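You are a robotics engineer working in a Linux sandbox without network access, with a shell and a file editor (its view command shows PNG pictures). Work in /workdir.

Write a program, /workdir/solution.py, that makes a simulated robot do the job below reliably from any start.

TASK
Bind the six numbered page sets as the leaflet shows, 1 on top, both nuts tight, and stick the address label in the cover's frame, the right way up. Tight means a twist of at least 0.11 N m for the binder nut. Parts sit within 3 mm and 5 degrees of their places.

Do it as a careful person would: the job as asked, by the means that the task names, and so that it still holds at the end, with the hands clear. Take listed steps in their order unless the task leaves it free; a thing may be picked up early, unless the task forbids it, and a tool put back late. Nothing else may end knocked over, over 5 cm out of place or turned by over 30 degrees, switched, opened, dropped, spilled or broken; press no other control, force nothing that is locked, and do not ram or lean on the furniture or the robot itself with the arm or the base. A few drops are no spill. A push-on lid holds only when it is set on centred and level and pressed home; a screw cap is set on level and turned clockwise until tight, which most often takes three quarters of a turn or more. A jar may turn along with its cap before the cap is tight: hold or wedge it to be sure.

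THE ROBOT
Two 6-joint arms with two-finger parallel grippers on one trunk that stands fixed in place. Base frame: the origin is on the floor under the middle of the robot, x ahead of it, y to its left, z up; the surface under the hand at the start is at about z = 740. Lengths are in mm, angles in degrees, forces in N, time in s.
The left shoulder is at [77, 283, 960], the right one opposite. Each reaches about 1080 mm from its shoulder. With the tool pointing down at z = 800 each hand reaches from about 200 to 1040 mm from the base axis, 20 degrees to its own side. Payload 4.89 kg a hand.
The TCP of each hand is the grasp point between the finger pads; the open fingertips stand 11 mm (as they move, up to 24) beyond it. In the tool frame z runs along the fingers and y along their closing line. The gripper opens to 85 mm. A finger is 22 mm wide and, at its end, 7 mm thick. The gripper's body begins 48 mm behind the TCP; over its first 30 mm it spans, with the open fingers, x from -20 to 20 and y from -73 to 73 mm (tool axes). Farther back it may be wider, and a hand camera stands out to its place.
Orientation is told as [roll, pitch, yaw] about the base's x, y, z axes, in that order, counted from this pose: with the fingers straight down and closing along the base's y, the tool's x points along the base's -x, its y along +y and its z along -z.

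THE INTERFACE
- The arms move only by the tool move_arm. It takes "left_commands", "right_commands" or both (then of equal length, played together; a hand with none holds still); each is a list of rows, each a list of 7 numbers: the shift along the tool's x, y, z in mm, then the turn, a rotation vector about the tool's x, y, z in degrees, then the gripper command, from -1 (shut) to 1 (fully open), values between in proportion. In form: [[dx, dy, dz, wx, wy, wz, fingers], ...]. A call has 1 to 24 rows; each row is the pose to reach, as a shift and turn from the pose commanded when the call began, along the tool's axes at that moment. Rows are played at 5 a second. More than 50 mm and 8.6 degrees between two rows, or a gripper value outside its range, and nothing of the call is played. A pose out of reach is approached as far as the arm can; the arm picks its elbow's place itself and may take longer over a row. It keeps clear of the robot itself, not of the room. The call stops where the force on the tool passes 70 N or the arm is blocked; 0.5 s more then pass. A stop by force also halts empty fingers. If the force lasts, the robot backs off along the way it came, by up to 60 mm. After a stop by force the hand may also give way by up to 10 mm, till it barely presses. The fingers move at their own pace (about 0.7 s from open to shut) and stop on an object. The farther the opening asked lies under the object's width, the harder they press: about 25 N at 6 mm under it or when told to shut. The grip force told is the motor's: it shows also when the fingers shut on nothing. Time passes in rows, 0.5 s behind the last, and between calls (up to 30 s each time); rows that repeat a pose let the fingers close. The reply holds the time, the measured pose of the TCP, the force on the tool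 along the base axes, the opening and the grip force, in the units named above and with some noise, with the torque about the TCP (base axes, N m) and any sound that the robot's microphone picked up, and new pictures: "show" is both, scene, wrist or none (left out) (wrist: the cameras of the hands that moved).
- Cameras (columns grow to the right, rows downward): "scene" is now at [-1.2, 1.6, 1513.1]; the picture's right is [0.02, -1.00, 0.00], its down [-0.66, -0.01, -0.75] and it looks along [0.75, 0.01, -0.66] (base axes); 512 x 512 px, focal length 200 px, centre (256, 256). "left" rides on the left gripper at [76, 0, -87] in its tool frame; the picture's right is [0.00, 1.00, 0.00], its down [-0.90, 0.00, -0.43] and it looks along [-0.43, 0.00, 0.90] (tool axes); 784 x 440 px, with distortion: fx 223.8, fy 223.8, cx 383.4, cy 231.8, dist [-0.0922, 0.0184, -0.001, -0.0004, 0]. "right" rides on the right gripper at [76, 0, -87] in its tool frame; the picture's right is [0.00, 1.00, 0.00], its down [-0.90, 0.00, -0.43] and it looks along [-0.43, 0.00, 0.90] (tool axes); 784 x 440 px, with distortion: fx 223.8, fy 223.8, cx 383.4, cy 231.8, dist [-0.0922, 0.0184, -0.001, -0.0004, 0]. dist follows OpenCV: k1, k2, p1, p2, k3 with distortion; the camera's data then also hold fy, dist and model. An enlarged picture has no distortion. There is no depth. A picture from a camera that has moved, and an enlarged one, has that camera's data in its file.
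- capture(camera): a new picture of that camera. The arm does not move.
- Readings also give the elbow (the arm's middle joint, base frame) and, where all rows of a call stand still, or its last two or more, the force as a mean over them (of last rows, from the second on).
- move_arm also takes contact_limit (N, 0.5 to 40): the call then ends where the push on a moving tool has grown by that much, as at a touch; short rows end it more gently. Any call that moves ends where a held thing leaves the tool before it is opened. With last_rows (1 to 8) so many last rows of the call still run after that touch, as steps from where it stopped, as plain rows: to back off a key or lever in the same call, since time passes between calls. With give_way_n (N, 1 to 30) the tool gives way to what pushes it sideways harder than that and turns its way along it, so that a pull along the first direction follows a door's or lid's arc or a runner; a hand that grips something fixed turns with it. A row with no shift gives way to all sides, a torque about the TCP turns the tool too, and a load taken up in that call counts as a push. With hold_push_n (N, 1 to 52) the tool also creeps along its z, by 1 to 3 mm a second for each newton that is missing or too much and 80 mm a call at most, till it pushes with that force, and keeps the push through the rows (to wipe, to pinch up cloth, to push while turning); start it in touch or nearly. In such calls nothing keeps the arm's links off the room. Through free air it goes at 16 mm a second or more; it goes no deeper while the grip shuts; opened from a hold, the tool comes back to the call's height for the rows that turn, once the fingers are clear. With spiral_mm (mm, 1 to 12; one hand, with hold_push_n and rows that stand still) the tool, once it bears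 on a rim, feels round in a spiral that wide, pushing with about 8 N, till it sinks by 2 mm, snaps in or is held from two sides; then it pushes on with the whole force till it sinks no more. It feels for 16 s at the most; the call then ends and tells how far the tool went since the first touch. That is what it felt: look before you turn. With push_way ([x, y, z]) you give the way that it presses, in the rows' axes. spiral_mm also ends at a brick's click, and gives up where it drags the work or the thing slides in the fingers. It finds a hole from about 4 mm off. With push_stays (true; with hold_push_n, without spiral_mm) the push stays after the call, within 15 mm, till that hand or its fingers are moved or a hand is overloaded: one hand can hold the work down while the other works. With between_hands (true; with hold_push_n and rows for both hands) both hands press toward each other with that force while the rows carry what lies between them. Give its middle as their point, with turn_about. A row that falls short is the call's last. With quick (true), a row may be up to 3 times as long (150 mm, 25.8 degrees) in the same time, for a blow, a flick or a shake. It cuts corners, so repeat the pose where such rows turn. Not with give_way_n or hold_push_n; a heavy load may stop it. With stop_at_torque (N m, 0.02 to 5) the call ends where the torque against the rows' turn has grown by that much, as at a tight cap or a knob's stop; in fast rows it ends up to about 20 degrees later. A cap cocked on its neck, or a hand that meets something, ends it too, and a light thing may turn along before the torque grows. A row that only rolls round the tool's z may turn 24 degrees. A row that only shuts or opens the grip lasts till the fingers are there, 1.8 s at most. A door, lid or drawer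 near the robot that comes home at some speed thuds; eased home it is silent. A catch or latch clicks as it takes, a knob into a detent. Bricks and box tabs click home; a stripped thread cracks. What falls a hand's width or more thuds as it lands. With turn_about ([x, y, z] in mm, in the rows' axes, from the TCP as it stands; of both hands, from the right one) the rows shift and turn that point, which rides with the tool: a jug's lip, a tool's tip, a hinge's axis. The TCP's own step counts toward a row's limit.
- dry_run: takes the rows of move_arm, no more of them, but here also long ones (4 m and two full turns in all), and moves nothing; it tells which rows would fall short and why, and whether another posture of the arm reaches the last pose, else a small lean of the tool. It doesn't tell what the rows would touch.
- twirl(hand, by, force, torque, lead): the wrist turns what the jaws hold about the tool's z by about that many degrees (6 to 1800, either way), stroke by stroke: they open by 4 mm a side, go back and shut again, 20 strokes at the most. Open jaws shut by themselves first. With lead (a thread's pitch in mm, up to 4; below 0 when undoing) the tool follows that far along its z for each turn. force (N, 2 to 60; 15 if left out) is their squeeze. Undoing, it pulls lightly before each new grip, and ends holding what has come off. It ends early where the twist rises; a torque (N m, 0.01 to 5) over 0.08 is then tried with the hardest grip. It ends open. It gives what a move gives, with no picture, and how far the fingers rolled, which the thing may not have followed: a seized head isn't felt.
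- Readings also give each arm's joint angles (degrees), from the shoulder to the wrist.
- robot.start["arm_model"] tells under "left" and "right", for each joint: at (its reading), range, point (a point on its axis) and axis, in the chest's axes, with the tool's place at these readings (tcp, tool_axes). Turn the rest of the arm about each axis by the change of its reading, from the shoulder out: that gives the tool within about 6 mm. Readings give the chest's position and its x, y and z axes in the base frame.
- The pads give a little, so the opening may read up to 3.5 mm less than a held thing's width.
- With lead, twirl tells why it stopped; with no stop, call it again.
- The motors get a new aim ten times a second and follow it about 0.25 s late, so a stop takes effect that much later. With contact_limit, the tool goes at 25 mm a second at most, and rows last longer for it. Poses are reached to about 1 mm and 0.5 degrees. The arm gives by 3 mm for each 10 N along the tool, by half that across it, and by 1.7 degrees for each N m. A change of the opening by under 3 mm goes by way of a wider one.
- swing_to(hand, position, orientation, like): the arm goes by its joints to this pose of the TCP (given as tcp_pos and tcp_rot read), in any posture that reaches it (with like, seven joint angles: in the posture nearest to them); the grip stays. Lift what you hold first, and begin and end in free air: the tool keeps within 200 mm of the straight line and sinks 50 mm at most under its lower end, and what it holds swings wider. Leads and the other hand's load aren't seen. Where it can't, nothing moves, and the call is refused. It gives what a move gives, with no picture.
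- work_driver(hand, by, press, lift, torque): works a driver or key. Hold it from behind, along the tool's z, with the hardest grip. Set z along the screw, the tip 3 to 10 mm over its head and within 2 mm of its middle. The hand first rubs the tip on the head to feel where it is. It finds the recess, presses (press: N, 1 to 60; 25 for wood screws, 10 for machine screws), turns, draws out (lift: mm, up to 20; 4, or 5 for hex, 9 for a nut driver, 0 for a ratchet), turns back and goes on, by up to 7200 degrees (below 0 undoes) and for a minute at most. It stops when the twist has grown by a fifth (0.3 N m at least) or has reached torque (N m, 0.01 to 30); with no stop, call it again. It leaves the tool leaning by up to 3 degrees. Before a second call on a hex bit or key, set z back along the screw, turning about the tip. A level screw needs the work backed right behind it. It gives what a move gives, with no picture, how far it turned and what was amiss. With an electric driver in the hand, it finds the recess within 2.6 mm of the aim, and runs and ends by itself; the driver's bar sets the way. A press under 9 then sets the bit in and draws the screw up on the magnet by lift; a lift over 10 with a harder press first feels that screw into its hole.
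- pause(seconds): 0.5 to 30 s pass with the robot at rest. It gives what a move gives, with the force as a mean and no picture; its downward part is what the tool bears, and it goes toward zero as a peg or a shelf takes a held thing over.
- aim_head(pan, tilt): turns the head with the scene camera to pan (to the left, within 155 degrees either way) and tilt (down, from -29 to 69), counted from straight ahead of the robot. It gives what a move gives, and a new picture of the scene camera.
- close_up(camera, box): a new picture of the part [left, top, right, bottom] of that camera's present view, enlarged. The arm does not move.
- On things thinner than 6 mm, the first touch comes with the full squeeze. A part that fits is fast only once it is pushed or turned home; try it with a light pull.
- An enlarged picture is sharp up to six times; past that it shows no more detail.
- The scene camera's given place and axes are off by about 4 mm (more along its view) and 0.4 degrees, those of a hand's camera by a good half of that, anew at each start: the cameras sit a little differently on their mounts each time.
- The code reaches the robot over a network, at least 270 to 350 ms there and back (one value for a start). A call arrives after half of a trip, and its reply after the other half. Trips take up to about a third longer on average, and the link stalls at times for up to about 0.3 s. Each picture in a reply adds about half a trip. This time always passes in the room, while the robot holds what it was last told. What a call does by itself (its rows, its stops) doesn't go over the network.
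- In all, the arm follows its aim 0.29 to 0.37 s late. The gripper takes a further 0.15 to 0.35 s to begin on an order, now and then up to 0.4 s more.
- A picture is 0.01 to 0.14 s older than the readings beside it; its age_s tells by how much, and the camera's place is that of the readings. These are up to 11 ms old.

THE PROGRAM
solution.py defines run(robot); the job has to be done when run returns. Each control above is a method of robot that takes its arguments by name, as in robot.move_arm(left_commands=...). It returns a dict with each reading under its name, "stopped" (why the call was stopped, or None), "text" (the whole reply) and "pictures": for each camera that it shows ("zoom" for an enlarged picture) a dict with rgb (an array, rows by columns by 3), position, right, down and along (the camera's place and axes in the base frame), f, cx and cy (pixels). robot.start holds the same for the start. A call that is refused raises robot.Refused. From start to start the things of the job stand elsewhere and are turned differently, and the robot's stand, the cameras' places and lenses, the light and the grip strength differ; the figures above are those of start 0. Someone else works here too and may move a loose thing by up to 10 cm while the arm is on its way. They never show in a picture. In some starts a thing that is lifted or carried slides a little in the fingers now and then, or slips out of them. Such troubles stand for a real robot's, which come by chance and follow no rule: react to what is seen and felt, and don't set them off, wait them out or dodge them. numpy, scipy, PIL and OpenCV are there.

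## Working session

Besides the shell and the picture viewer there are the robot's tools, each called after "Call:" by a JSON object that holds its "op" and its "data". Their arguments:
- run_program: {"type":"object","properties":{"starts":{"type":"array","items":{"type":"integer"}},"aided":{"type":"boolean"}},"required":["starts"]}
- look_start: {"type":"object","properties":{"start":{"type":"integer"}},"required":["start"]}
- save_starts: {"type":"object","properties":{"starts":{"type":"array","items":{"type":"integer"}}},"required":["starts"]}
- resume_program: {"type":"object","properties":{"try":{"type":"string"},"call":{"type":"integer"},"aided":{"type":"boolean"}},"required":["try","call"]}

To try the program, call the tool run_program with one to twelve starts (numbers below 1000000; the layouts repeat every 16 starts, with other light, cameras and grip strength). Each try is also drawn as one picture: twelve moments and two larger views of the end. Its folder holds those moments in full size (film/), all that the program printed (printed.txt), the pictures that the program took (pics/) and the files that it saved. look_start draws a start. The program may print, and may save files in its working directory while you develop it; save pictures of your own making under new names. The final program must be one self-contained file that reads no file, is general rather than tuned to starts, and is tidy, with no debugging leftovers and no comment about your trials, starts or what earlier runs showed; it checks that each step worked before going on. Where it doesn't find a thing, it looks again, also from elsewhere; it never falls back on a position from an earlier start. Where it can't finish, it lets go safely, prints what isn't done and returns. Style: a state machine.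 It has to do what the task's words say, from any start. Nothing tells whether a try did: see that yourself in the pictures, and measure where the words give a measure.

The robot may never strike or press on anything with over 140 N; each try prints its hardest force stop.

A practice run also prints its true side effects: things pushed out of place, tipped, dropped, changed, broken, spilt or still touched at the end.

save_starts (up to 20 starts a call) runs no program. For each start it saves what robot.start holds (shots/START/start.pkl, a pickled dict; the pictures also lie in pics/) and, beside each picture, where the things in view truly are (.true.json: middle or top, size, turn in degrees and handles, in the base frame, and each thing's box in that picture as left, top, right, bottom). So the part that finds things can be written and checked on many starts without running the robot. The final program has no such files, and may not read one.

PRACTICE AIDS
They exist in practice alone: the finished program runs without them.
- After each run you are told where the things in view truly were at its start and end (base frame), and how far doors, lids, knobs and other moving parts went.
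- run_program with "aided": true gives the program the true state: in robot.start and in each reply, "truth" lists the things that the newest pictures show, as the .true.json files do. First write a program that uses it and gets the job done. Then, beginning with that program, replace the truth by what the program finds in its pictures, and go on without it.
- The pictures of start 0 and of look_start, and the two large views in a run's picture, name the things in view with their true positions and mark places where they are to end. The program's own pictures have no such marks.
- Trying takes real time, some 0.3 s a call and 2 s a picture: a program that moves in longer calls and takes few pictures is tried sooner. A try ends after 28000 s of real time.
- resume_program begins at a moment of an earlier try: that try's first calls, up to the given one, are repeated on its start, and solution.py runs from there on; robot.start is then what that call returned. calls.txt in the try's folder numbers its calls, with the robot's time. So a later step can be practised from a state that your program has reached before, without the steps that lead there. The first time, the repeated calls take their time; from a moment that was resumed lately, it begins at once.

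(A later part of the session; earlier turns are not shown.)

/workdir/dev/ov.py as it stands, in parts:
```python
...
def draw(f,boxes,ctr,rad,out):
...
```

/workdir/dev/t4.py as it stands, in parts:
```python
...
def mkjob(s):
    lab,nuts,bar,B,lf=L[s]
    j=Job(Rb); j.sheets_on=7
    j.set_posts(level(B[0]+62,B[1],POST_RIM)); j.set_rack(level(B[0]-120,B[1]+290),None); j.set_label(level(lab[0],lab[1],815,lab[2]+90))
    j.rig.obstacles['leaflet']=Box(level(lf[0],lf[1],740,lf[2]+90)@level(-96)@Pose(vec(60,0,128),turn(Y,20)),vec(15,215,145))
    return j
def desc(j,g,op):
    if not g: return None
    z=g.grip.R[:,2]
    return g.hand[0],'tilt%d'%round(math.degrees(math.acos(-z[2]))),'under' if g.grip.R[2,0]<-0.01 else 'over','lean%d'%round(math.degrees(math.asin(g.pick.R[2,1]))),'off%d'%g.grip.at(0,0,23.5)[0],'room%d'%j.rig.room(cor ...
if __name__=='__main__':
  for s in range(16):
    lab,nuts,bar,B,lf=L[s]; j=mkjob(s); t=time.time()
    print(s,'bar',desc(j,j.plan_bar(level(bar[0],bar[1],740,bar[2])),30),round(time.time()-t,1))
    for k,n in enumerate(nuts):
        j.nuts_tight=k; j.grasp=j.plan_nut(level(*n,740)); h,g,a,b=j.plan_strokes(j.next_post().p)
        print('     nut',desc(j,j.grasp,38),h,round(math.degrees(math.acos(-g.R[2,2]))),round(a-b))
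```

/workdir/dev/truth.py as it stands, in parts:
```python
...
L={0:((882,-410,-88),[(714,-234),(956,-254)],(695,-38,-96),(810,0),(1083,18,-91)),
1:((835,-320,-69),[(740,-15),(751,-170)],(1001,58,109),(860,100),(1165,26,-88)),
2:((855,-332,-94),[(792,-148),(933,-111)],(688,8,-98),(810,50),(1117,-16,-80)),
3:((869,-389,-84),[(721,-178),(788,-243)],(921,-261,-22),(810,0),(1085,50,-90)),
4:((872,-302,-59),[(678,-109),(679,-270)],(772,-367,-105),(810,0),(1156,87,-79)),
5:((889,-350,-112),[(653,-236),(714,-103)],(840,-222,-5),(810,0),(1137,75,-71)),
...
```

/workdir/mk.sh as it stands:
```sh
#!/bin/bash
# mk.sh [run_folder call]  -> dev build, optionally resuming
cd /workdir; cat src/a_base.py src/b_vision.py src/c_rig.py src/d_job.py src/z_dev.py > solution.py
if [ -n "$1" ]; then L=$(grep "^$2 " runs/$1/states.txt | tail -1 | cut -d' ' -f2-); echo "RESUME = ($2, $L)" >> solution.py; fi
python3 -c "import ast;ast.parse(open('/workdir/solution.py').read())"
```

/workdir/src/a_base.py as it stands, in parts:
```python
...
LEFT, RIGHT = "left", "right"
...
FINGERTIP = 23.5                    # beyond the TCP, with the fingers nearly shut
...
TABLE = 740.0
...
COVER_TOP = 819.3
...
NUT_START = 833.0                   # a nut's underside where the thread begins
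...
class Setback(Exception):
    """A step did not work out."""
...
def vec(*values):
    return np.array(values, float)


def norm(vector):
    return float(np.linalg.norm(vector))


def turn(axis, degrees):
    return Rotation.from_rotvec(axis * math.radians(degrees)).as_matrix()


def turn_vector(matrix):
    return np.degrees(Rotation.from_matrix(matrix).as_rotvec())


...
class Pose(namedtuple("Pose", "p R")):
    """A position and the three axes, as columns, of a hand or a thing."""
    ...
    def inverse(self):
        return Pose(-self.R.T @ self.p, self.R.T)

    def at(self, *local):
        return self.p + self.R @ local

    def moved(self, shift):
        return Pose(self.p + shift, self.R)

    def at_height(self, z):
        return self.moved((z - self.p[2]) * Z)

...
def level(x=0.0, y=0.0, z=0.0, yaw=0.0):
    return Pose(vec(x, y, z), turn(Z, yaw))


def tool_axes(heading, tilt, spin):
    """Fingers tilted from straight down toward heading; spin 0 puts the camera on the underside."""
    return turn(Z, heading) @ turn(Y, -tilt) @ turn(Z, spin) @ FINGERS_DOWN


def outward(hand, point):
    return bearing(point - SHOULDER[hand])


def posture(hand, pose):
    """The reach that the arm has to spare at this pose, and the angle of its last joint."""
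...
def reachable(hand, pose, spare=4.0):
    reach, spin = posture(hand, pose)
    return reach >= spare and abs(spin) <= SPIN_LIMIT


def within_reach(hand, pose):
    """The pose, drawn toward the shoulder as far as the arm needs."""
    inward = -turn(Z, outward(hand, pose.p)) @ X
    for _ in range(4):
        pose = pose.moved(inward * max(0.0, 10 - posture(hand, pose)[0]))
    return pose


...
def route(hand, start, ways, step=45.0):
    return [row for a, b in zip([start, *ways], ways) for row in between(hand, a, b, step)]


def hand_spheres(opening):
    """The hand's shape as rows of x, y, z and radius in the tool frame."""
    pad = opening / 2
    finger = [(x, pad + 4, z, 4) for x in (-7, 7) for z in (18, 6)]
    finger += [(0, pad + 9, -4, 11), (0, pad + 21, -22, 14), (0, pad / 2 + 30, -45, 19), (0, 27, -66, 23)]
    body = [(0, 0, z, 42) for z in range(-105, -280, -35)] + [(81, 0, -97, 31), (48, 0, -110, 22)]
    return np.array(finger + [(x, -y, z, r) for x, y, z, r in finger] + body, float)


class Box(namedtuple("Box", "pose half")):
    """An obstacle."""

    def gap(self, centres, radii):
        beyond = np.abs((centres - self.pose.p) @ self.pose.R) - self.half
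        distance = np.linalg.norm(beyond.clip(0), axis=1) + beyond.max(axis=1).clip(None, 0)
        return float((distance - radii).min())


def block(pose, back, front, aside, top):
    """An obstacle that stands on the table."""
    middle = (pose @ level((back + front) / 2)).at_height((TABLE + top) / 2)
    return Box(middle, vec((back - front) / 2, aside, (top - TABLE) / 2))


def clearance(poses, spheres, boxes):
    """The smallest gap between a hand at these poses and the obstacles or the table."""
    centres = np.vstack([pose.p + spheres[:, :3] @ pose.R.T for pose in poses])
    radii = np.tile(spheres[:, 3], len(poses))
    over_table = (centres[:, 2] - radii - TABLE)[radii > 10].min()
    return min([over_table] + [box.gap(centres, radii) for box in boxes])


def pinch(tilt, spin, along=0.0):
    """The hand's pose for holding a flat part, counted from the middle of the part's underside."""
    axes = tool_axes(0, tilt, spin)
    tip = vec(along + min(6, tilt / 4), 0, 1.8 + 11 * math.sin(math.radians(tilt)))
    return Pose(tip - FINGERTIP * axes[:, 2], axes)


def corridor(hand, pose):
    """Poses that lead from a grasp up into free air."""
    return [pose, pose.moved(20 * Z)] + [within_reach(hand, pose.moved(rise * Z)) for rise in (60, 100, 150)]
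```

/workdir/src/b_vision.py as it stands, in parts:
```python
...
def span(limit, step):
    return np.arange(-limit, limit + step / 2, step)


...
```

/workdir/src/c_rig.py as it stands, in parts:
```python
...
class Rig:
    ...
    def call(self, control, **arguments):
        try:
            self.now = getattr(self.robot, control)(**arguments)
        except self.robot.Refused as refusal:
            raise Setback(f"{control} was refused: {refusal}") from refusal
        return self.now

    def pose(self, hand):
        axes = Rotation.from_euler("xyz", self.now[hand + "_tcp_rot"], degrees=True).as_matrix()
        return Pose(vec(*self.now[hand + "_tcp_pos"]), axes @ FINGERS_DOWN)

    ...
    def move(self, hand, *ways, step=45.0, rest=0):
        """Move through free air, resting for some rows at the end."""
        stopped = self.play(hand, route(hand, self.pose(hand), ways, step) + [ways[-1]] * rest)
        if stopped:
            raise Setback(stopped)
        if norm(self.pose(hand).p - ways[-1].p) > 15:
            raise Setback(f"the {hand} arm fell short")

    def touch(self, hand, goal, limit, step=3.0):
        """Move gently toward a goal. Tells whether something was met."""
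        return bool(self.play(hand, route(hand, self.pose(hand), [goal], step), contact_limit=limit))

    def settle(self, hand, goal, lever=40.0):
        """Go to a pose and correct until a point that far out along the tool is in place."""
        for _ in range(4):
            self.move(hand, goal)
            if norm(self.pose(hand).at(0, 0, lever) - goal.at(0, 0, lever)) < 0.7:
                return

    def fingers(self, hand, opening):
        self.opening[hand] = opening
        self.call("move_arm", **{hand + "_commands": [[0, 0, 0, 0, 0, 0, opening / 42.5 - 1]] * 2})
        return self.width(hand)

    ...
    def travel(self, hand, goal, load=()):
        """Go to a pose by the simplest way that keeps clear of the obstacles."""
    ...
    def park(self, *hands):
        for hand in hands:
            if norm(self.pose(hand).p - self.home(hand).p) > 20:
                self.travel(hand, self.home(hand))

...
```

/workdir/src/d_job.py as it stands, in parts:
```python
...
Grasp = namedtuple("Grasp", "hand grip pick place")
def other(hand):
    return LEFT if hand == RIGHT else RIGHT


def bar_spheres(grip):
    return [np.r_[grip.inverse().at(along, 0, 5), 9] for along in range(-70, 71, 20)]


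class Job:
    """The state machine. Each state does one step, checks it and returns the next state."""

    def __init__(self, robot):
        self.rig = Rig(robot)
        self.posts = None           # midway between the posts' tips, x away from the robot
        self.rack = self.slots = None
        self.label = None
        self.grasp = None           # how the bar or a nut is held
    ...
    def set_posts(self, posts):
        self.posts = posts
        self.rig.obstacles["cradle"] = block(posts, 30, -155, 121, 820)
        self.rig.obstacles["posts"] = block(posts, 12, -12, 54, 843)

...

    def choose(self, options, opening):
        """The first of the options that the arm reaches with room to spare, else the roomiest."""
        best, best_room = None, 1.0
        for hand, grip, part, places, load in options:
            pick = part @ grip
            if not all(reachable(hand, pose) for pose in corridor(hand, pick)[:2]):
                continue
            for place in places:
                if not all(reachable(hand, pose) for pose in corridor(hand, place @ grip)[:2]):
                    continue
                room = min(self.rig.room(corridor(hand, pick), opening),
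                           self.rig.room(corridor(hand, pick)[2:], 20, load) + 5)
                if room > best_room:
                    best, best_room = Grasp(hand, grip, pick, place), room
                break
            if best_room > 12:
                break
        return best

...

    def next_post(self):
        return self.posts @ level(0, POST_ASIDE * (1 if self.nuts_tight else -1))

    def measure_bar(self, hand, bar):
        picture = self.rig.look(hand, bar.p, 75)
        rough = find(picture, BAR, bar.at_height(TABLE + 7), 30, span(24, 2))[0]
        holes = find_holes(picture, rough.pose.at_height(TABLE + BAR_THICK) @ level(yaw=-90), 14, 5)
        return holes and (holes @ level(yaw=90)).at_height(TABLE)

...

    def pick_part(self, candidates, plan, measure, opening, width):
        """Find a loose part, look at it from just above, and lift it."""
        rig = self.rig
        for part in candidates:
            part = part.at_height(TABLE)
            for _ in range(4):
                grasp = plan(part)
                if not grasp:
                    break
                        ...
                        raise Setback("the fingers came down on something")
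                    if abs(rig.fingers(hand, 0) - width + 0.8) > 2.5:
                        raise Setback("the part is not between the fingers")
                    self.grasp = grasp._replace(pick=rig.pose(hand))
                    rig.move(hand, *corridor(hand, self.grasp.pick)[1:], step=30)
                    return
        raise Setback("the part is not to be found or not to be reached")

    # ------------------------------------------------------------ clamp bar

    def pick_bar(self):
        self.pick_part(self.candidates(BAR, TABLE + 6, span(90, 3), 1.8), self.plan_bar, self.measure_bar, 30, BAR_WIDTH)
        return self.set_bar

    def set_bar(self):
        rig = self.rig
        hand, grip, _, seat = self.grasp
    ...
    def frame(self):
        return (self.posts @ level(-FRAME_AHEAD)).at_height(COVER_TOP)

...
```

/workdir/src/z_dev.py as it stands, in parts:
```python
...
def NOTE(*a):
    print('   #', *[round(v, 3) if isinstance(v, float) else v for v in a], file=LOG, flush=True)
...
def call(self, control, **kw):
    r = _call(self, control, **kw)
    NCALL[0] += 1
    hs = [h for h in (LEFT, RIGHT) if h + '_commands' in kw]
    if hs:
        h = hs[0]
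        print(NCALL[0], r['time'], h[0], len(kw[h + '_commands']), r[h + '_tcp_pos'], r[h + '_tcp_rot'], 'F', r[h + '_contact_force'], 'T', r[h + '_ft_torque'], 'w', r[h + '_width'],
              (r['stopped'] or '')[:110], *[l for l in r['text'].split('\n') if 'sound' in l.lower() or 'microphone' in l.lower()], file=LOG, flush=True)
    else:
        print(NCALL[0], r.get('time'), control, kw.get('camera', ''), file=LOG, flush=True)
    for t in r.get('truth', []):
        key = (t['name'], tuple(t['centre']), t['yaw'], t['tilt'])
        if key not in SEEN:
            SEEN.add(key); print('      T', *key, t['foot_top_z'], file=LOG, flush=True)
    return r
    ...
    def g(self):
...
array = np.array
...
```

View /tmp/m.png

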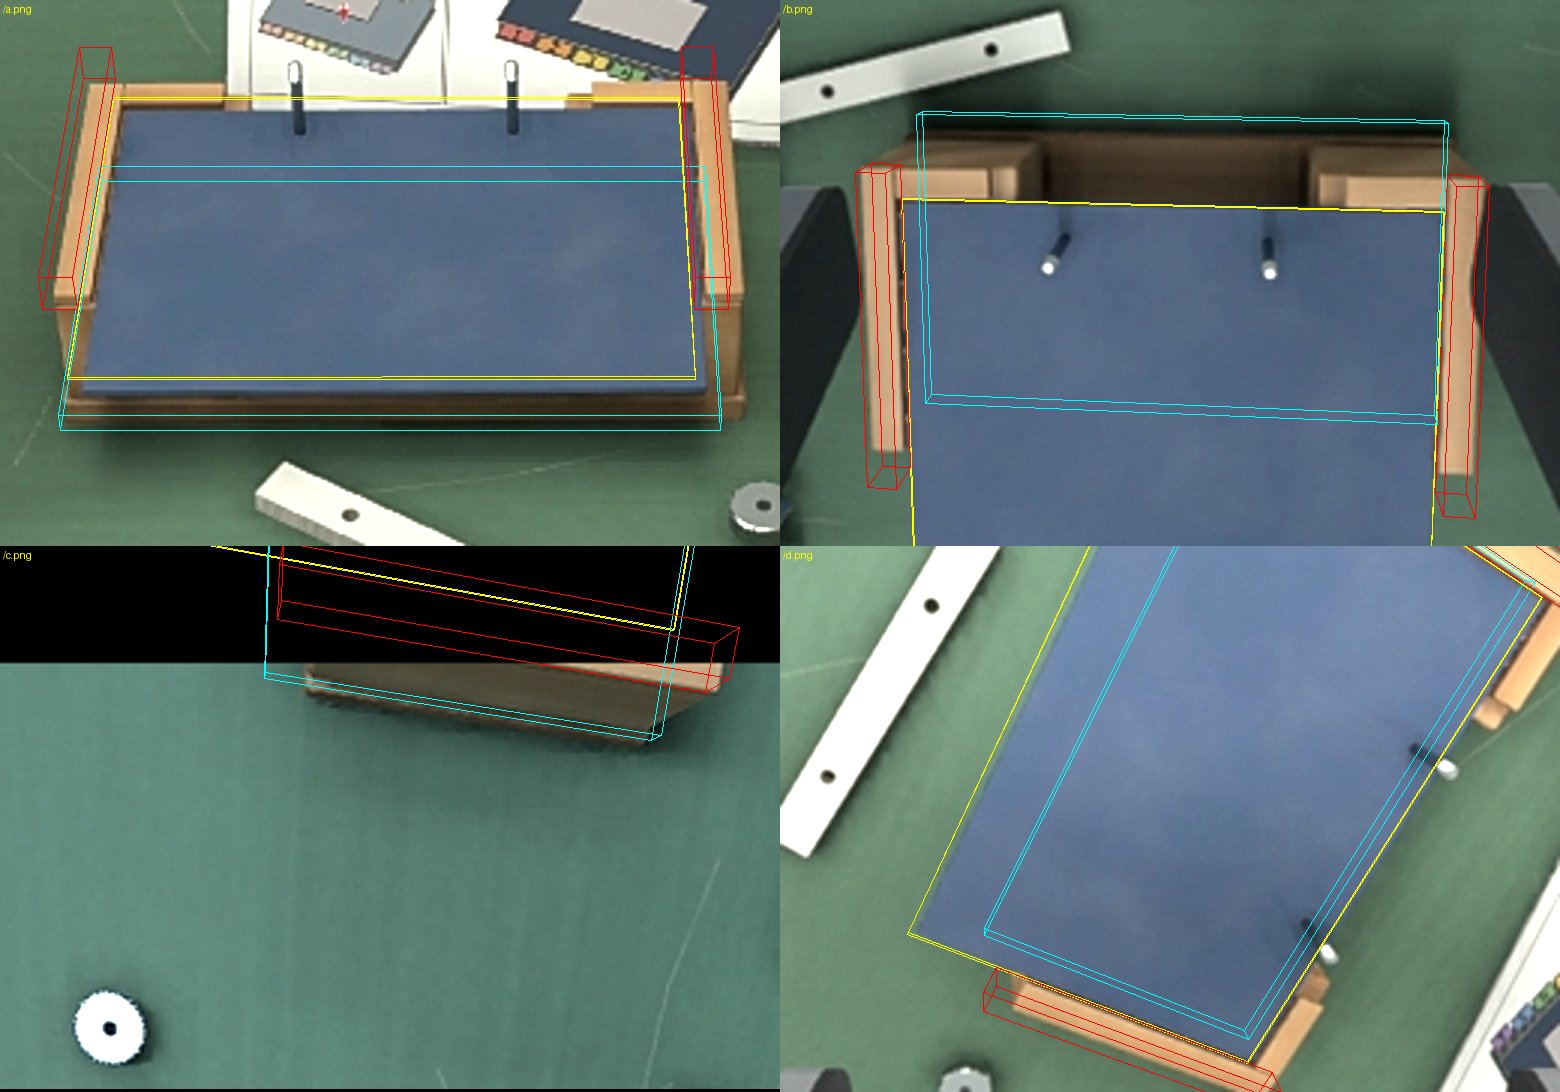

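```bash
cd /workdir; python3 - <<'E'
import re
p='src/a_base.py'; s=open(p).read()
a=s.index('def hand_spheres'); b=s.index('class Box')
s=s[:a]+'''def hand_spheres(opening):
    """The hand's shape as rows of x, y, z and radius in the tool frame."""
    pad = opening / 2
    knuckle = vec(pad + 25, -27 - pad ** 2 / 140)
    elbow = vec(55.5 + pad / 4, -63.5 - pad / 2)
    finger = [(x, pad + 4, z, 4) for x in (-7, 7) for z in (19, 8, -3)]
    finger += [(x, y, z, 7) for x in (-7, 7) for y, z in ((pad + 9, -16), knuckle, (knuckle + elbow) / 2, elbow)]
    finger.append((0, 22, -62, 22))
    body = [(0, 0, z, 42) for z in range(-105, -280, -35)] + [(81, 0, -97, 31), (48, 0, -110, 22)]
    return np.array(finger + [(x, -y, z, r) for x, y, z, r in finger] + body, float)


'''+s[b:]
s=s.replace('''def block(pose, back, front, aside, top):
    """An obstacle that stands on the table."""
    middle = (pose @ level((back + front) / 2)).at_height((TABLE + top) / 2)
    return Box(middle, vec((back - front) / 2, aside, (top - TABLE) / 2))''','''def block(pose, back, front, aside, top, bottom=TABLE):
    """An upright obstacle, measured from a pose."""
    middle = (pose @ level((back + front) / 2)).at_height((bottom + top) / 2)
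    return Box(middle, vec((back - front) / 2, aside, (top - bottom) / 2))''')
s=s.replace("over_table = (centres[:, 2] - radii - TABLE)[radii > 10].min()","over_table = (centres[:, 2] - radii - TABLE)[radii > 10].min(initial=99)")
a=s.index('def corridor')
s=s[:a]+'''def corridor(hand, pose, way=Z):
    """Poses that lead from a grasp into free air: first along a way, then up."""
    out = pose.moved(65 * way)
    higher = [within_reach(hand, out.at_height(pose.p[2] + rise)) for rise in (105, 150)]
    return [pose, pose.moved(20 * way), within_reach(hand, out), *higher]


'''
open(p,'w').write(s)
p='src/d_job.py'; s=open(p).read()
s=s.replace('''        self.rig.obstacles["cradle"] = block(posts, 30, -155, 121, 820)
        self.rig.obstacles["posts"] = block(posts, 12, -12, 54, 843)''','''        self.rig.obstacles.update(cradle=block(posts, 29, -90, 122, 808),
                                  stack=block(posts, 14, -154, 107, COVER_TOP + 1, 795),
                                  posts=block(posts, 12, -12, 54, 843))''')
open(p,'w').write(s)
E
cat > dev/t5.py <<'E'
from t4 import *
def search(j,bar):
    seat=j.posts.at_height(COVER_TOP); out=[]
    for hand,tilt,along,twist,spin,end in itertools.product((RIGHT,LEFT),(0,15,25,35,45,55),(0,-20,-60),(0,-15,15,-30,30,-45,45),(180,),(0,180)):
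        grip=pinch(tilt,spin,along); part=bar@level(yaw=end)@level(along,0,0,twist)@level(-along)
        pick=part@grip; ways=corridor(hand,pick,-pick.R[:,2])
        if not all(reachable(hand,p) for p in ways[:2]): continue
        op=30+abs(twist)*0.6
        rows=route(hand,ways[0],ways[1:],15)
        room=j.rig.room([pick]+rows,op)
        load=clearance([pick]+rows,np.array(bar_spheres(grip)),j.rig.obstacles.values())
        pl=[y for y in(90,-90) if all(reachable(hand,p) for p in corridor(hand,seat@level(yaw=y)@grip)[:2])]
        out.append((abs(twist)*2+abs(tilt-12)+abs(along)/2+5*(hand==LEFT),hand[0],tilt,along,twist,end,round(room),round(load),pl))
    return sorted(o for o in out if o[6]>2 and o[7]>0)
for s in range(16):
    lab,nuts,bar,B,lf=L[s]; j=mkjob(s)
    o=search(j,level(bar[0],bar[1],740,bar[2]))
    print(s,len(o),[x[1:] for x in o if x[6]>9 and x[7]>4 and x[8]][:2] or ('HARD',[x[1:] for x in o][:8]))
E
cd dev; python3 t5.py
```

```text
0 8 [('r', 45, -60, 0, 180, 11, 11, [90]), ('r', 55, -60, 0, 180, 16, 12, [90])]
1 0 ('HARD', [])
2 22 [('r', 35, -60, 0, 180, 11, 16, [90]), ('l', 35, -60, 0, 180, 11, 16, [-90])]
3 46 [('r', 15, 0, 0, 0, 13, 22, [90]), ('r', 15, -20, 0, 0, 22, 22, [90])]
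4 165 [('r', 15, 0, 0, 0, 21, 13, [90]), ('r', 15, 0, 0, 180, 48, 36, [90])]
5 172 [('r', 15, 0, 0, 0, 40, 51, [90]), ('r', 15, 0, 0, 180, 15, 51, [90])]
6 158 [('r', 15, 0, 0, 180, 41, 75, [90]), ('l', 25, -20, 0, 0, 38, 77, [-90])]
7 4 ('HARD', [('r', 45, -60, 15, 0, 3, 11, [90]), ('l', 45, -60, 15, 0, 3, 11, [-90]), ('r', 55, -60, 15, 0, 9, 13, [90]), ('l', 55, -60, 15, 0, 9, 13, [-90])])
8 345 [('r', 15, 0, 0, 0, 65, 78, [90]), ('r', 15, 0, 0, 180, 65, 60, [90])]
9 275 [('r', 15, 0, 0, 0, 65, 56, [90]), ('r', 15, 0, 0, 180, 65, 33, [90])]
10 0 ('HARD', [])
11 64 [('r', 15, -20, 0, 0, 19, 47, [90]), ('r', 25, 0, 0, 0, 20, 44, [90])]
12 67 [('r', 15, -60, 0, 0, 28, 33, [90]), ('r', 35, -20, 0, 0, 12, 33, [90])]
13 201 [('r', 15, 0, 0, 180, 31, 22, [90]), ('l', 15, 0, 0, 180, 31, 22, [-90])]
14 137 [('r', 15, 0, 0, 0, 65, 49, [90]), ('r', 15, -20, 0, 0, 65, 49, [90])]
15 243 [('r', 15, 0, 0, 0, 65, 85, [90, -90]), ('r', 15, 0, 0, 180, 65, 99, [90, -90])]
```

```bash
cd /workdir; cat > dev/t6.py <<'E'
from t4 import *
rng=np.random.default_rng(0)
def gaps(j,poses,sph):
    return {k:round(clearance(poses,sph,[b])) for k,b in j.rig.obstacles.items() if clearance(poses,sph,[b])<12}
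for s in (1,10):
    lab,nuts,bar,B,lf=L[s]; j=mkjob(s); bar=level(bar[0],bar[1],740,bar[2]); out=[]
    for _ in range(30000):
        hand=(LEFT,RIGHT)[rng.integers(2)]; end=180*rng.integers(2); tilt=rng.uniform(0,68); along=rng.uniform(-68,60); twist=rng.uniform(-60,60); lean=rng.uniform(-10,10); spin=180
        grip=pinch(tilt,spin,0); part=bar@level(yaw=end)@level(along,0,0,twist)@Pose(abs(lean)/6*Z,turn(X,lean))
        pick=part@grip
        if not reachable(hand,pick): continue
        op=30+abs(twist)*0.5
        room=j.rig.room([pick,pick.moved(-30*pick.R[:,2]),pick.moved(-60*pick.R[:,2])],op)
        if room>3: out.append((round(abs(twist)),hand[0],end,round(tilt),round(along),round(twist),round(lean),round(room),gaps(j,[pick],hand_spheres(op))))
    out.sort(key=lambda o:o[0]); print(s,len(out))
    for o in out[:14]: print('  ',o[1:])
E
cd dev; python3 t6.py; cd ..; cat >> dev/ov.py <<'E'
def rk(B):
    x,y=B[0]-123,B[1]+290
    return [([(x-20,x+224),(y-70,y+70),(740,810)],'yellow')]
draw('runs/024_start10/pics/021_zoom.png',rk((810,-200)),(850,60,780),130,'/tmp/b.png')
import glob
f=sorted(glob.glob('runs/007_start3/pics/*right.png')+glob.glob('runs/008_start3/pics/*.png'));print(f[-30:])
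E
python3 dev/ov.py; ls runs/008_start3/film runs/023_start3/film
```

```text
1 0
10 379
   ('l', np.int64(180), 12, -49, 0, 9, 12, {})
   ('r', np.int64(0), 4, 56, 0, -9, 22, {})
   ('r', np.int64(180), 20, -41, 0, 10, 9, {'rack': 9})
   ('r', np.int64(180), 18, -42, 0, 9, 11, {'rack': 11})
   ('l', np.int64(180), 30, -14, 0, 3, 5, {'cradle': 5, 'rack': 7})
   ('r', np.int64(180), 4, -45, -1, 7, 20, {})
   ('l', np.int64(180), 13, -56, 1, 2, 3, {'rack': 3})
   ('l', np.int64(180), 12, -54, -1, 4, 7, {'rack': 7})
   ('r', np.int64(0), 10, 48, 1, -6, 8, {'cradle': 8})
   ('l', np.int64(180), 29, -23, 1, 4, 7, {'cradle': 7, 'rack': 7})
   ('l', np.int64(180), 30, -19, -1, 3, 5, {'cradle': 5, 'rack': 6})
   ('l', np.int64(180), 31, -13, 1, 7, 3, {'cradle': 3, 'rack': 8})
   ('l', np.int64(180), 28, -25, -2, -1, 6, {'cradle': 9, 'rack': 6})
   ('r', np.int64(0), 7, 52, -2, -10, 16, {})
['runs/007_start3/pics/000_right.png', 'runs/008_start3/pics/166_right.png', 'runs/008_start3/pics/167_zoom.png', 'runs/008_start3/pics/174_zoom.png', 'runs/008_start3/pics/182_zoom.png', 'runs/008_start3/pics/186_zoom.png', 'runs/008_start3/pics/190_zoom.png', 'runs/008_start3/pics/202_zoom.png', 'runs/008_start3/pics/206_zoom.png', 'runs/008_start3/pics/211_zoom.png', 'runs/008_start3/pics/213_zoom.png', 'runs/008_start3/pics/215_zoom.png']
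runs/008_start3/film:
00_0s.png
01_20s.png
02_41s.png
03_66s.png
04_86s.png
05_104s.png
06_125s.png
07_148s.png
08_178s.png
09_222s.png
10_261s.png
11_305s.png

runs/023_start3/film:
00_230s.png
01_243s.png
02_243s.png
03_256s.png
04_256s.png
05_270s.png
06_270s.png
07_286s.png
08_286s.png
09_302s.png
10_302s.png
11_304s.png
```

```bash
cd /workdir; cat > dev/t7.py <<'E'
from t4 import *
from scipy.optimize import differential_evolution as de
def gaps(j,poses,sph):
    return {k:round(clearance(poses,sph,[b])) for k,b in j.rig.obstacles.items() if clearance(poses,sph,[b])<15}
lab,nuts,bar,B,lf=L[1]; j=mkjob(1); bar=level(bar[0],bar[1],740,bar[2])
for hand,end in((RIGHT,0),(LEFT,180)):
  for tw in (0,20,35,50,65):
    def mk(v):
        tilt,along,twist,lean=v
        return bar@level(yaw=end)@level(along,0,0,twist)@Pose(abs(lean)/6*Z,turn(X,lean))@pinch(tilt,180,0),26+abs(twist)*.4
    def f(v):
        p,op=mk(v); r,sp=posture(hand,p)
        return -min(r,j.rig.room([p,p.moved(-30*p.R[:,2])],op))
    r=de(f,[(0,70),(-68,68),(-tw-.1,tw+.1),(-12,12)],seed=1,maxiter=40,popsize=12,polish=False)
    p,op=mk(r.x); print(hand,tw,round(-r.fun),r.x,np.array(posture(hand,p)),gaps(j,[p],hand_spheres(op)))
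for hand in(RIGHT,LEFT):
  for along in(-65,-40,0,40,65):
    def mk(v):
        ax=tool_axes(*v); return Pose(bar.at(along,0,9+11*math.sin(math.radians(v[1])))-FINGERTIP*ax[:,2],ax)
    def f(v):
        p=mk(v); return -min(posture(hand,p)[0],j.rig.room([p,p.moved(-30*p.R[:,2])],0))
    r=de(f,[(-120,120),(0,70),(-180,180)],seed=1,maxiter=30,popsize=12,polish=False)
    print('press',hand,along,round(-r.fun),r.x)
E
cd dev; python3 t7.py
```

```text
right 0 -67 [ 14. -68.   0. -12.] [-67.  83.] {'cradle': 12}
right 20 -27 [ 47. -25. -20. -12.] [-27. 103.] {'cradle': -13, 'stack': 2}
right 35 1 [ 49. -65. -35. -12.] [  1. 120.] {'cradle': 2}
right 50 4 [ 53. -68. -38. -11.] [  4. 125.] {'cradle': 4}
right 65 4 [ 54. -68. -39. -10.] [  4. 127.] {'cradle': 4}
left 0 -7 [ 43. -18.   0. -12.] [  -7. -119.] {'cradle': -7, 'stack': -2, 'posts': -7}
left 20 0 [ 37.  27.  20. -12.] [  -0. -146.] {'cradle': 0, 'stack': 6, 'posts': 0}
left 35 3 [ 28.  11.  34. -12.] [   3. -159.] {'cradle': 6, 'stack': 11, 'posts': 3}
left 50 3 [ 33.  24.  29. -12.] [   3. -155.] {'cradle': 4, 'stack': 11, 'posts': 3}
left 65 3 [ 31.  20.  30. -11.] [   3. -156.] {'cradle': 4, 'stack': 10, 'posts': 3}
press right -65 26 [51. 56. 85.]
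press right -40 13 [59. 59. 89.]
press right 0 0 [ 42.  35. 148.]
press right 40 -9 [ 64.  43. 118.]
press right 65 -20 [ 32.  30. 143.]
press left -65 1 [ -59.   43. -156.]
press left -40 4 [ -68.   45. -103.]
press left 0 5 [ -78.   47. -103.]
press left 40 5 [ -74.   26. -109.]
press left 65 8 [ -87.   42. -104.]
```

```bash
cd /workdir; python3 - <<'E'
p='src/a_base.py'; s=open(p).read()
a=s.index('def corridor')
s=s[:a]+'''def corridor(hand, pose, way=Z):
    """Poses that lead from a grasp into free air: first along a way, then up."""
    out = pose.moved(55 * way / way[2])
    higher = [within_reach(hand, out.at_height(pose.p[2] + rise)) for rise in (105, 150)]
    return [pose, pose.moved(20 * way), within_reach(hand, out), *higher]


'''
open(p,'w').write(s)
p='src/d_job.py'; s=open(p).read()
a=s.index('    def choose('); b=s.index('    def next_post')
s=s[:a]+'''    def choose(self, options, opening, load):
        """The first of the options that the arm reaches with room to spare, else the roomiest."""
        best, best_room = None, 2.0
        for hand, grip, part, places in options:
            ways = approach(hand, part @ grip)
            places = [place for place in places if all(reachable(hand, way) for way in corridor(hand, place @ grip)[:2])]
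            if places and all(reachable(hand, way) for way in ways[:2]):
                rows = [ways[0], *route(hand, ways[0], ways[1:], 15)]
                room = min(self.rig.room(rows, opening), self.rig.room(rows, 0, load(grip)) + 5)
                if room > best_room:
                    best, best_room = Grasp(hand, grip, ways[0], places[0]), room
            if best_room > 10:
                break
        return best

    def plan_bar(self, bar):
        seat = self.posts.at_height(COVER_TOP)
        choices = sorted(itertools.product((RIGHT, LEFT), (15, 5, 25, 35, 45, 55), (0, -20, -58), (0, -8, 8), (0, 180)),
                         key=lambda c: abs(c[1] - 12) + abs(c[2]) / 2 + 5 * abs(c[3]) + 5 * (c[0] == LEFT))
        return self.choose(((hand, pinch(tilt, 180, along), bar @ level(yaw=end) @ Pose(abs(lean) / 6 * Z, turn(X, lean)),
                             [seat @ level(yaw=90), seat @ level(yaw=-90)])
                            for hand, tilt, along, lean, end in choices), 30, bar_spheres)

    def plan_nut(self, nut):
        seat = self.next_post().at_height(NUT_START)
        choices = sorted(itertools.product((RIGHT, LEFT), (0, 10, 18, 25, 32, 40), (0, 180), span(165, 15)),
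                         key=lambda c: c[1] + abs(c[3]) / 10 + c[2] / 40 + 12 * (c[0] == LEFT))
        return self.choose(((hand, pinch(tilt, spin), level(*nut.p, outward(hand, nut.p) + aside),
                             [level(*seat.p, outward(hand, seat.p) + off) for off in (0, -25, 25)])
                            for hand, tilt, spin, aside in choices), 38, nut_spheres)

'''+s[b:]
s=s.replace('''def bar_spheres(grip):
    return [np.r_[grip.inverse().at(along, 0, 5), 9] for along in range(-70, 71, 20)]
''','''def bar_spheres(grip):
    return [np.r_[grip.inverse().at(along, 0, 5), 9] for along in range(-66, 67, 22)]


def nut_spheres(grip):
    return [np.r_[grip.inverse().at(a, b, 7), 7] for a in (-4, 4) for b in (-4, 4)]


def approach(hand, pose):
    """The corridor along the fingers."""
    return corridor(hand, pose, -pose.R[:, 2])
''')
a=s.index('    def pick_part('); b=s.index('    # ------------------------------------------------------------ clamp bar')
s=s[:a]+'''    def home_in(self, part, plan, measure, opening):
        """Bring a hand over a loose part and look until its place is sure. Returns the grasp, or None."""
        rig = self.rig
        for look in range(4):
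            grasp = plan(part)
            if not grasp:
                return None
            hand, ways = grasp.hand, approach(grasp.hand, grasp.pick)
            rig.park(other(hand))
            rig.opening[hand] = opening
            offset = rig.pose(hand).inverse() @ ways[3]
            if norm(offset.p) > 55 or norm(turn_vector(offset.R)) > 12:
                rig.travel(hand, ways[4])
            rig.move(hand, *ways[3:1:-1] if look else ways[3:4])
            seen = measure(hand, part)
            if not seen:
                return None
            if look and norm(seen.p - part.p) < 2.5:
                return grasp._replace(pick=seen @ part.inverse() @ grasp.pick)
            part = seen
        return None

    def pick_part(self, candidates, plan, measure, opening, width):
        rig = self.rig
        grasps = (self.home_in(part.at_height(TABLE), plan, measure, opening) for part in candidates)
        grasp = next(filter(None, grasps), None)
        if not grasp:
            raise Setback("the part is not to be found or not to be reached")
        hand, pick = grasp.hand, grasp.pick
        rig.settle(hand, approach(hand, pick)[1], lever=FINGERTIP)
        if rig.touch(hand, pick, 6, step=5) and rig.pose(hand).p[2] > pick.p[2] + 3:
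            raise Setback("the fingers came down on something")
        if abs(rig.fingers(hand, 0) - width + 0.8) > 2.5:
            raise Setback("the part is not between the fingers")
        self.grasp = grasp
        rig.move(hand, *approach(hand, rig.pose(hand))[1:], step=30)

'''+s[b:]
s=s.replace('''        return holes and (holes @ level(yaw=90)).at_height(TABLE)''','''        NOTE("bar", rough.score, rough.pose.p, holes and holes.p, holes and holes.yaw + 90)
        return holes and (holes @ level(yaw=90)).at_height(TABLE)''')
open(p,'w').write(s)
p='dev/t4.py'; s=open(p).read()
s=s.replace("j.rig.room(corridor(g.hand,g.pick),op)","j.rig.room(approach(g.hand,g.pick),op)").replace("h,g,a,b=j.plan_strokes","h,g,a,b=j.plan_strokes").replace("print('     nut'","print('    nut'").replace("round(a-b))","round(a-b),end='')").replace("round(time.time()-t,1))","round(time.time()-t,1),end='')").replace("print(s,'bar'","print('\\n',s,'bar'").replace("return g.hand[0],","return ' '.join([g.hand[0],").replace("g.place@g.grip)[1])\n","g.place@g.grip)[1])])\n")
open(p,'w').write(s)
E
cd dev; python3 t4.py
```

```text
 0 bar r tilt55 over lean0 off-52 room15 spin97>92 1.7    nut r tilt0 over lean0 off0 room63 spin-11>-8 right 0 240    nut r tilt10 under lean0 off2 room28 spin-8>-8 left 0 240
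 1 bar None 1.6    nut r tilt18 under lean0 off4 room30 spin-10>-8 left 14 120    nut l tilt0 over lean0 off0 room65 spin8>8 left 0 240
 2 bar r tilt45 over lean0 off-52 room17 spin108>99 1.3    nut r tilt10 under lean0 off2 room25 spin-10>-8 right 8 120    nut r tilt18 under lean0 off4 room17 spin-56>-8 left 0 240
 3 bar r tilt15 over lean0 off3 room13 spin-155>105 0.0    nut r tilt0 over lean0 off0 room14 spin-10>-8 right 0 240    nut r tilt10 under lean0 off2 room47 spin-10>-8 left 0 240
 4 bar r tilt15 over lean0 off3 room21 spin-75>105 0.0    nut r tilt0 over lean0 off0 room15 spin-11>-8 right 0 240    nut r tilt10 under lean0 off2 room65 spin-12>-8 left 0 240
 5 bar r tilt15 over lean0 off3 room39 spin-169>105 0.0    nut r tilt0 over lean0 off0 room65 spin-12>-8 right 0 240    nut r tilt32 under lean0 off6 room19 spin-11>-8 left 0 240
 6 bar r tilt15 over lean0 off3 room40 spin0>108 0.0    nut r tilt10 under lean0 off2 room11 spin-56>-8 right 8 120    nut r tilt18 under lean0 off4 room17 spin69>-8 left 0 240
 7 bar r tilt55 over lean8 off-52 room26 spin144>98 2.4    nut r tilt18 under lean0 off4 room13 spin-43>-8 right 8 120    nut l tilt0 over lean0 off0 room11 spin38>8 left 0 240
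 8 bar r tilt15 over lean0 off3 room65 spin-121>108 0.0    nut r tilt10 under lean0 off2 room11 spin-11>-8 right 8 120    nut r tilt18 over lean0 off4 room17 spin123>-162 left 0 240
 9 bar r tilt15 over lean0 off3 room65 spin107>105 0.0    nut r tilt0 over lean0 off0 room51 spin-11>-8 right 0 240    nut r tilt10 under lean0 off2 room36 spin-10>-8 left 0 240
 10 bar r tilt5 over lean-8 off-56 room11 spin-85>90 1.1    nut r tilt0 over lean0 off0 room11 spin-25>-9 right 0 240    nut r tilt0 over lean0 off0 room19 spin-39>-9 right 0 240
 11 bar r tilt15 over lean0 off-16 room18 spin-156>100 0.1    nut r tilt10 under lean0 off2 room30 spin-11>-8 right 8 120    nut r tilt18 under lean0 off4 room16 spin4>-8 right 26 120
 12 bar r tilt15 over lean0 off-54 room26 spin-165>104 0.4    nut r tilt10 under lean0 off2 room65 spin-12>-8 right 8 120    nut r tilt25 under lean0 off6 room14 spin5>-8 left 0 240
 13 bar r tilt15 over lean0 off3 room31 spin136>105 0.0    nut r tilt0 over lean0 off0 room16 spin-54>-8 right 0 240    nut r tilt10 under lean0 off2 room11 spin5>-8 left 0 240
 14 bar r tilt15 over lean0 off3 room65 spin105>98 0.0    nut r tilt0 over lean0 off0 room31 spin-11>-8 right 0 240    nut r tilt10 under lean0 off2 room12 spin-41>-8 right 14 120
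 15 bar r tilt15 over lean0 off3 room65 spin-92>98 0.0    nut r tilt0 over lean0 off0 room14 spin-10>-8 right 0 240    nut r tilt0 over lean0 off0 room11 spin-10>-8 right 0 240
```

```bash
cd /workdir; ./mk.sh
```

```text
(no output)
```

Call:
{"op": "run_program", "data": {"starts": [3,9,14,10], "aided": true}}

```text
start 3: the program crashed; ended at 9 s after 6 calls; force stops 0; side effects: none; picture: runs/026_start3/film.png
truly, at the start (base frame, mm): red page set middle [755.0, 290.0, 839.0], turned -90.0 degrees; orange page set middle [857.0, 290.0, 851.0], turned -90.0 degrees; yellow page set middle [687.0, 290.0, 831.0], turned -90.0 degrees; green page set middle [823.0, 290.0, 847.0], turned -90.0 degrees; blue page set middle [721.0, 290.0, 835.0], turned -90.0 degrees; purple page set middle [789.0, 290.0, 843.0], turned -90.0 degrees; front cover middle [891.0, 290.0, 846.0], turned -90.0 degrees; address label middle [869.0, -389.0, 815.0], turned -84.0 degrees; clamp bar middle [921.0, -261.0, 744.0], turned -22.0 degrees; binder nut middle [721.0, -178.0, 746.0], turned 172.0 degrees; binder nut middle [788.0, -243.0, 746.0], turned 129.0 degrees; post binder middle [810.0, 0.0, 818.0], turned -90.0 degrees
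truly, at the end (base frame, mm): red page set middle [755.0, 290.0, 839.0], turned -90.0 degrees; orange page set middle [857.0, 290.0, 851.0], turned -90.0 degrees; yellow page set middle [687.0, 290.0, 831.0], turned -90.0 degrees; green page set middle [823.0, 290.0, 847.0], turned -90.0 degrees; blue page set middle [721.0, 290.0, 835.0], turned -90.0 degrees; purple page set middle [789.0, 290.0, 843.0], turned -90.0 degrees; front cover middle [891.0, 290.0, 846.0], turned -90.0 degrees; address label middle [869.0, -389.0, 815.0], turned -84.0 degrees; clamp bar middle [921.0, -261.0, 744.0], turned -22.0 degrees; binder nut middle [721.0, -178.0, 746.0], turned 172.0 degrees; binder nut middle [788.0, -243.0, 746.0], turned 129.0 degrees
Traceback (most recent call last):
  File "solution.py", line 1205, in run
    job.run()
    ~~~~~~~^^
  File "solution.py", line 645, in run
    state = state()
  File "solution.py", line 1189, in g
    return f(self)
  File "solution.py", line 721, in calibrate
    self.calibrate_camera(LEFT)
    ~~~~~~~~~~~~~~~~~~~~~^^^^^^
  File "solution.py", line 734, in calibrate_camera
    rig.park(other(hand))
    ~~~~~~~~^^^^^^^^^^^^^
  File "solution.py", line 569, in park
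    if norm(self.pose(hand).p - self.home(hand).p) > 20:
            ~~~~~~~~~^^^^^^
  File "solution.py", line 483, in pose
    axes = Rotation.from_euler("xyz", self.now[hand + "_tcp_rot"], degrees=True).as_matrix()
                                      ~~~~~~~~^^^^^^^^^^^^^^^^^^^
KeyError: 'right_tcp_rot'

start 9: the program crashed; ended at 8 s after 6 calls; force stops 0; side effects: none; picture: runs/026_start9/film.png
truly, at the start (base frame, mm): red page set middle [755.0, 290.0, 839.0], turned -90.0 degrees; orange page set middle [857.0, 290.0, 851.0], turned -90.0 degrees; yellow page set middle [687.0, 290.0, 831.0], turned -90.0 degrees; green page set middle [823.0, 290.0, 847.0], turned -90.0 degrees; blue page set middle [721.0, 290.0, 835.0], turned -90.0 degrees; purple page set middle [789.0, 290.0, 843.0], turned -90.0 degrees; front cover middle [891.0, 290.0, 846.0], turned -90.0 degrees; address label middle [874.0, -375.0, 815.0], turned -105.0 degrees; clamp bar middle [712.0, -232.0, 744.0], turned 72.0 degrees; binder nut middle [816.0, -231.0, 746.0], turned -80.0 degrees; binder nut middle [752.0, -391.0, 746.0], turned -8.0 degrees; post binder middle [810.0, 0.0, 818.0], turned -90.0 degrees
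truly, at the end (base frame, mm): red page set middle [755.0, 290.0, 839.0], turned -90.0 degrees; orange page set middle [857.0, 290.0, 851.0], turned -90.0 degrees; yellow page set middle [687.0, 290.0, 831.0], turned -90.0 degrees; green page set middle [823.0, 290.0, 847.0], turned -90.0 degrees; blue page set middle [721.0, 290.0, 835.0], turned -90.0 degrees; purple page set middle [789.0, 290.0, 843.0], turned -90.0 degrees; front cover middle [891.0, 290.0, 846.0], turned -90.0 degrees; address label middle [874.0, -375.0, 815.0], turned -105.0 degrees; clamp bar middle [712.0, -232.0, 744.0], turned 72.0 degrees; binder nut middle [816.0, -231.0, 746.0], turned -80.0 degrees; binder nut middle [752.0, -391.0, 746.0], turned -8.0 degrees
Traceback (most recent call last):
  File "solution.py", line 1205, in run
    job.run()
    ~~~~~~~^^
  File "solution.py", line 645, in run
    state = state()
  File "solution.py", line 1189, in g
    return f(self)
  File "solution.py", line 721, in calibrate
    self.calibrate_camera(LEFT)
    ~~~~~~~~~~~~~~~~~~~~~^^^^^^
  File "solution.py", line 734, in calibrate_camera
    rig.park(other(hand))
    ~~~~~~~~^^^^^^^^^^^^^
  File "solution.py", line 569, in park
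    if norm(self.pose(hand).p - self.home(hand).p) > 20:
            ~~~~~~~~~^^^^^^
  File "solution.py", line 483, in pose
    axes = Rotation.from_euler("xyz", self.now[hand + "_tcp_rot"], degrees=True).as_matrix()
                                      ~~~~~~~~^^^^^^^^^^^^^^^^^^^
KeyError: 'right_tcp_rot'

start 14: the program crashed; ended at 9 s after 6 calls; force stops 0; side effects: none; picture: runs/026_start14/film.png
truly, at the start (base frame, mm): red page set middle [805.0, 190.0, 839.0], turned -90.0 degrees; orange page set middle [907.0, 190.0, 851.0], turned -90.0 degrees; yellow page set middle [737.0, 190.0, 831.0], turned -90.0 degrees; green page set middle [873.0, 190.0, 847.0], turned -90.0 degrees; blue page set middle [771.0, 190.0, 835.0], turned -90.0 degrees; purple page set middle [839.0, 190.0, 843.0], turned -90.0 degrees; front cover middle [941.0, 190.0, 846.0], turned -90.0 degrees; address label middle [724.0, -498.0, 815.0], turned -78.0 degrees; clamp bar middle [945.0, -340.0, 744.0], turned 67.0 degrees; binder nut middle [702.0, -345.0, 746.0], turned 89.0 degrees; binder nut middle [807.0, -263.0, 746.0], turned -93.0 degrees; post binder middle [860.0, -100.0, 818.0], turned -90.0 degrees
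truly, at the end (base frame, mm): red page set middle [805.0, 190.0, 839.0], turned -90.0 degrees; orange page set middle [907.0, 190.0, 851.0], turned -90.0 degrees; yellow page set middle [737.0, 190.0, 831.0], turned -90.0 degrees; green page set middle [873.0, 190.0, 847.0], turned -90.0 degrees; blue page set middle [771.0, 190.0, 835.0], turned -90.0 degrees; purple page set middle [839.0, 190.0, 843.0], turned -90.0 degrees; front cover middle [941.0, 190.0, 846.0], turned -90.0 degrees; address label middle [724.0, -498.0, 815.0], turned -78.0 degrees; clamp bar middle [945.0, -340.0, 744.0], turned 67.0 degrees; binder nut middle [702.0, -345.0, 746.0], turned 89.0 degrees; binder nut middle [807.0, -263.0, 746.0], turned -93.0 degrees
Traceback (most recent call last):
  File "solution.py", line 1205, in run
    job.run()
    ~~~~~~~^^
  File "solution.py", line 645, in run
    state = state()
  File "solution.py", line 1189, in g
    return f(self)
  File "solution.py", line 721, in calibrate
    self.calibrate_camera(LEFT)
    ~~~~~~~~~~~~~~~~~~~~~^^^^^^
  File "solution.py", line 734, in calibrate_camera
    rig.park(other(hand))
    ~~~~~~~~^^^^^^^^^^^^^
  File "solution.py", line 569, in park
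    if norm(self.pose(hand).p - self.home(hand).p) > 20:
            ~~~~~~~~~^^^^^^
  File "solution.py", line 483, in pose
    axes = Rotation.from_euler("xyz", self.now[hand + "_tcp_rot"], degrees=True).as_matrix()
                                      ~~~~~~~~^^^^^^^^^^^^^^^^^^^
KeyError: 'right_tcp_rot'

start 10: the program crashed; ended at 8 s after 6 calls; force stops 0; side effects: none; picture: runs/026_start10/film.png
truly, at the start (base frame, mm): red page set middle [755.0, 90.0, 839.0], turned -90.0 degrees; orange page set middle [857.0, 90.0, 851.0], turned -90.0 degrees; yellow page set middle [687.0, 90.0, 831.0], turned -90.0 degrees; green page set middle [823.0, 90.0, 847.0], turned -90.0 degrees; blue page set middle [721.0, 90.0, 835.0], turned -90.0 degrees; purple page set middle [789.0, 90.0, 843.0], turned -90.0 degrees; front cover middle [891.0, 90.0, 846.0], turned -90.0 degrees; address label middle [743.0, -595.0, 815.0], turned -75.0 degrees; clamp bar middle [931.0, -78.0, 744.0], turned 104.0 degrees; binder nut middle [843.0, -450.0, 746.0], turned -95.0 degrees; binder nut middle [765.0, -377.0, 746.0], turned 75.0 degrees; post binder middle [810.0, -200.0, 818.0], turned -90.0 degrees
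truly, at the end (base frame, mm): red page set middle [755.0, 90.0, 839.0], turned -90.0 degrees; orange page set middle [857.0, 90.0, 851.0], turned -90.0 degrees; yellow page set middle [687.0, 90.0, 831.0], turned -90.0 degrees; green page set middle [823.0, 90.0, 847.0], turned -90.0 degrees; blue page set middle [721.0, 90.0, 835.0], turned -90.0 degrees; purple page set middle [789.0, 90.0, 843.0], turned -90.0 degrees; front cover middle [891.0, 90.0, 846.0], turned -90.0 degrees; address label middle [743.0, -595.0, 815.0], turned -75.0 degrees; clamp bar middle [931.0, -78.0, 744.0], turned 104.0 degrees; binder nut middle [843.0, -450.0, 746.0], turned -95.0 degrees; binder nut middle [765.0, -377.0, 746.0], turned 75.0 degrees
Traceback (most recent call last):
  File "solution.py", line 1205, in run
    job.run()
    ~~~~~~~^^
  File "solution.py", line 645, in run
    state = state()
  File "solution.py", line 1189, in g
    return f(self)
  File "solution.py", line 721, in calibrate
    self.calibrate_camera(LEFT)
    ~~~~~~~~~~~~~~~~~~~~~^^^^^^
  File "solution.py", line 734, in calibrate_camera
    rig.park(other(hand))
    ~~~~~~~~^^^^^^^^^^^^^
  File "solution.py", line 569, in park
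    if norm(self.pose(hand).p - self.home(hand).p) > 20:
            ~~~~~~~~~^^^^^^
  File "solution.py", line 483, in pose
    axes = Rotation.from_euler("xyz", self.now[hand + "_tcp_rot"], degrees=True).as_matrix()
                                      ~~~~~~~~^^^^^^^^^^^^^^^^^^^
KeyError: 'right_tcp_rot'
```

```bash
cd /workdir; python3 - <<'E'
p='src/c_rig.py'; s=open(p).read()
s=s.replace("self.now = getattr(self.robot, control)(**arguments)","self.now = {**self.now, **getattr(self.robot, control)(**arguments)}")
open(p,'w').write(s)
p='src/z_dev.py'; s=open(p).read()
s=s.replace("""    for t in r.get('truth', []):""","""    for t in self.now.pop('truth', []) if self.now is not self.robot.start else []:""")
open(p,'w').write(s)
E
./mk.sh; cat runs/026_start3/calls.txt | cut -c1-150; cat runs/026_start3/log.txt | cut -c1-200 | grep -v ' T '
```

```text
1 2.9 s move_arm
2 5.2 s move_arm
3 6.6 s aim_head
4 7.1 s close_up
5 7.8 s close_up
6 8.4 s close_up
== survey after call 0
3 6.6 aim_head 
4 None close_up scene
5 None close_up scene
6 None close_up scene
== calibrate after call 6
```

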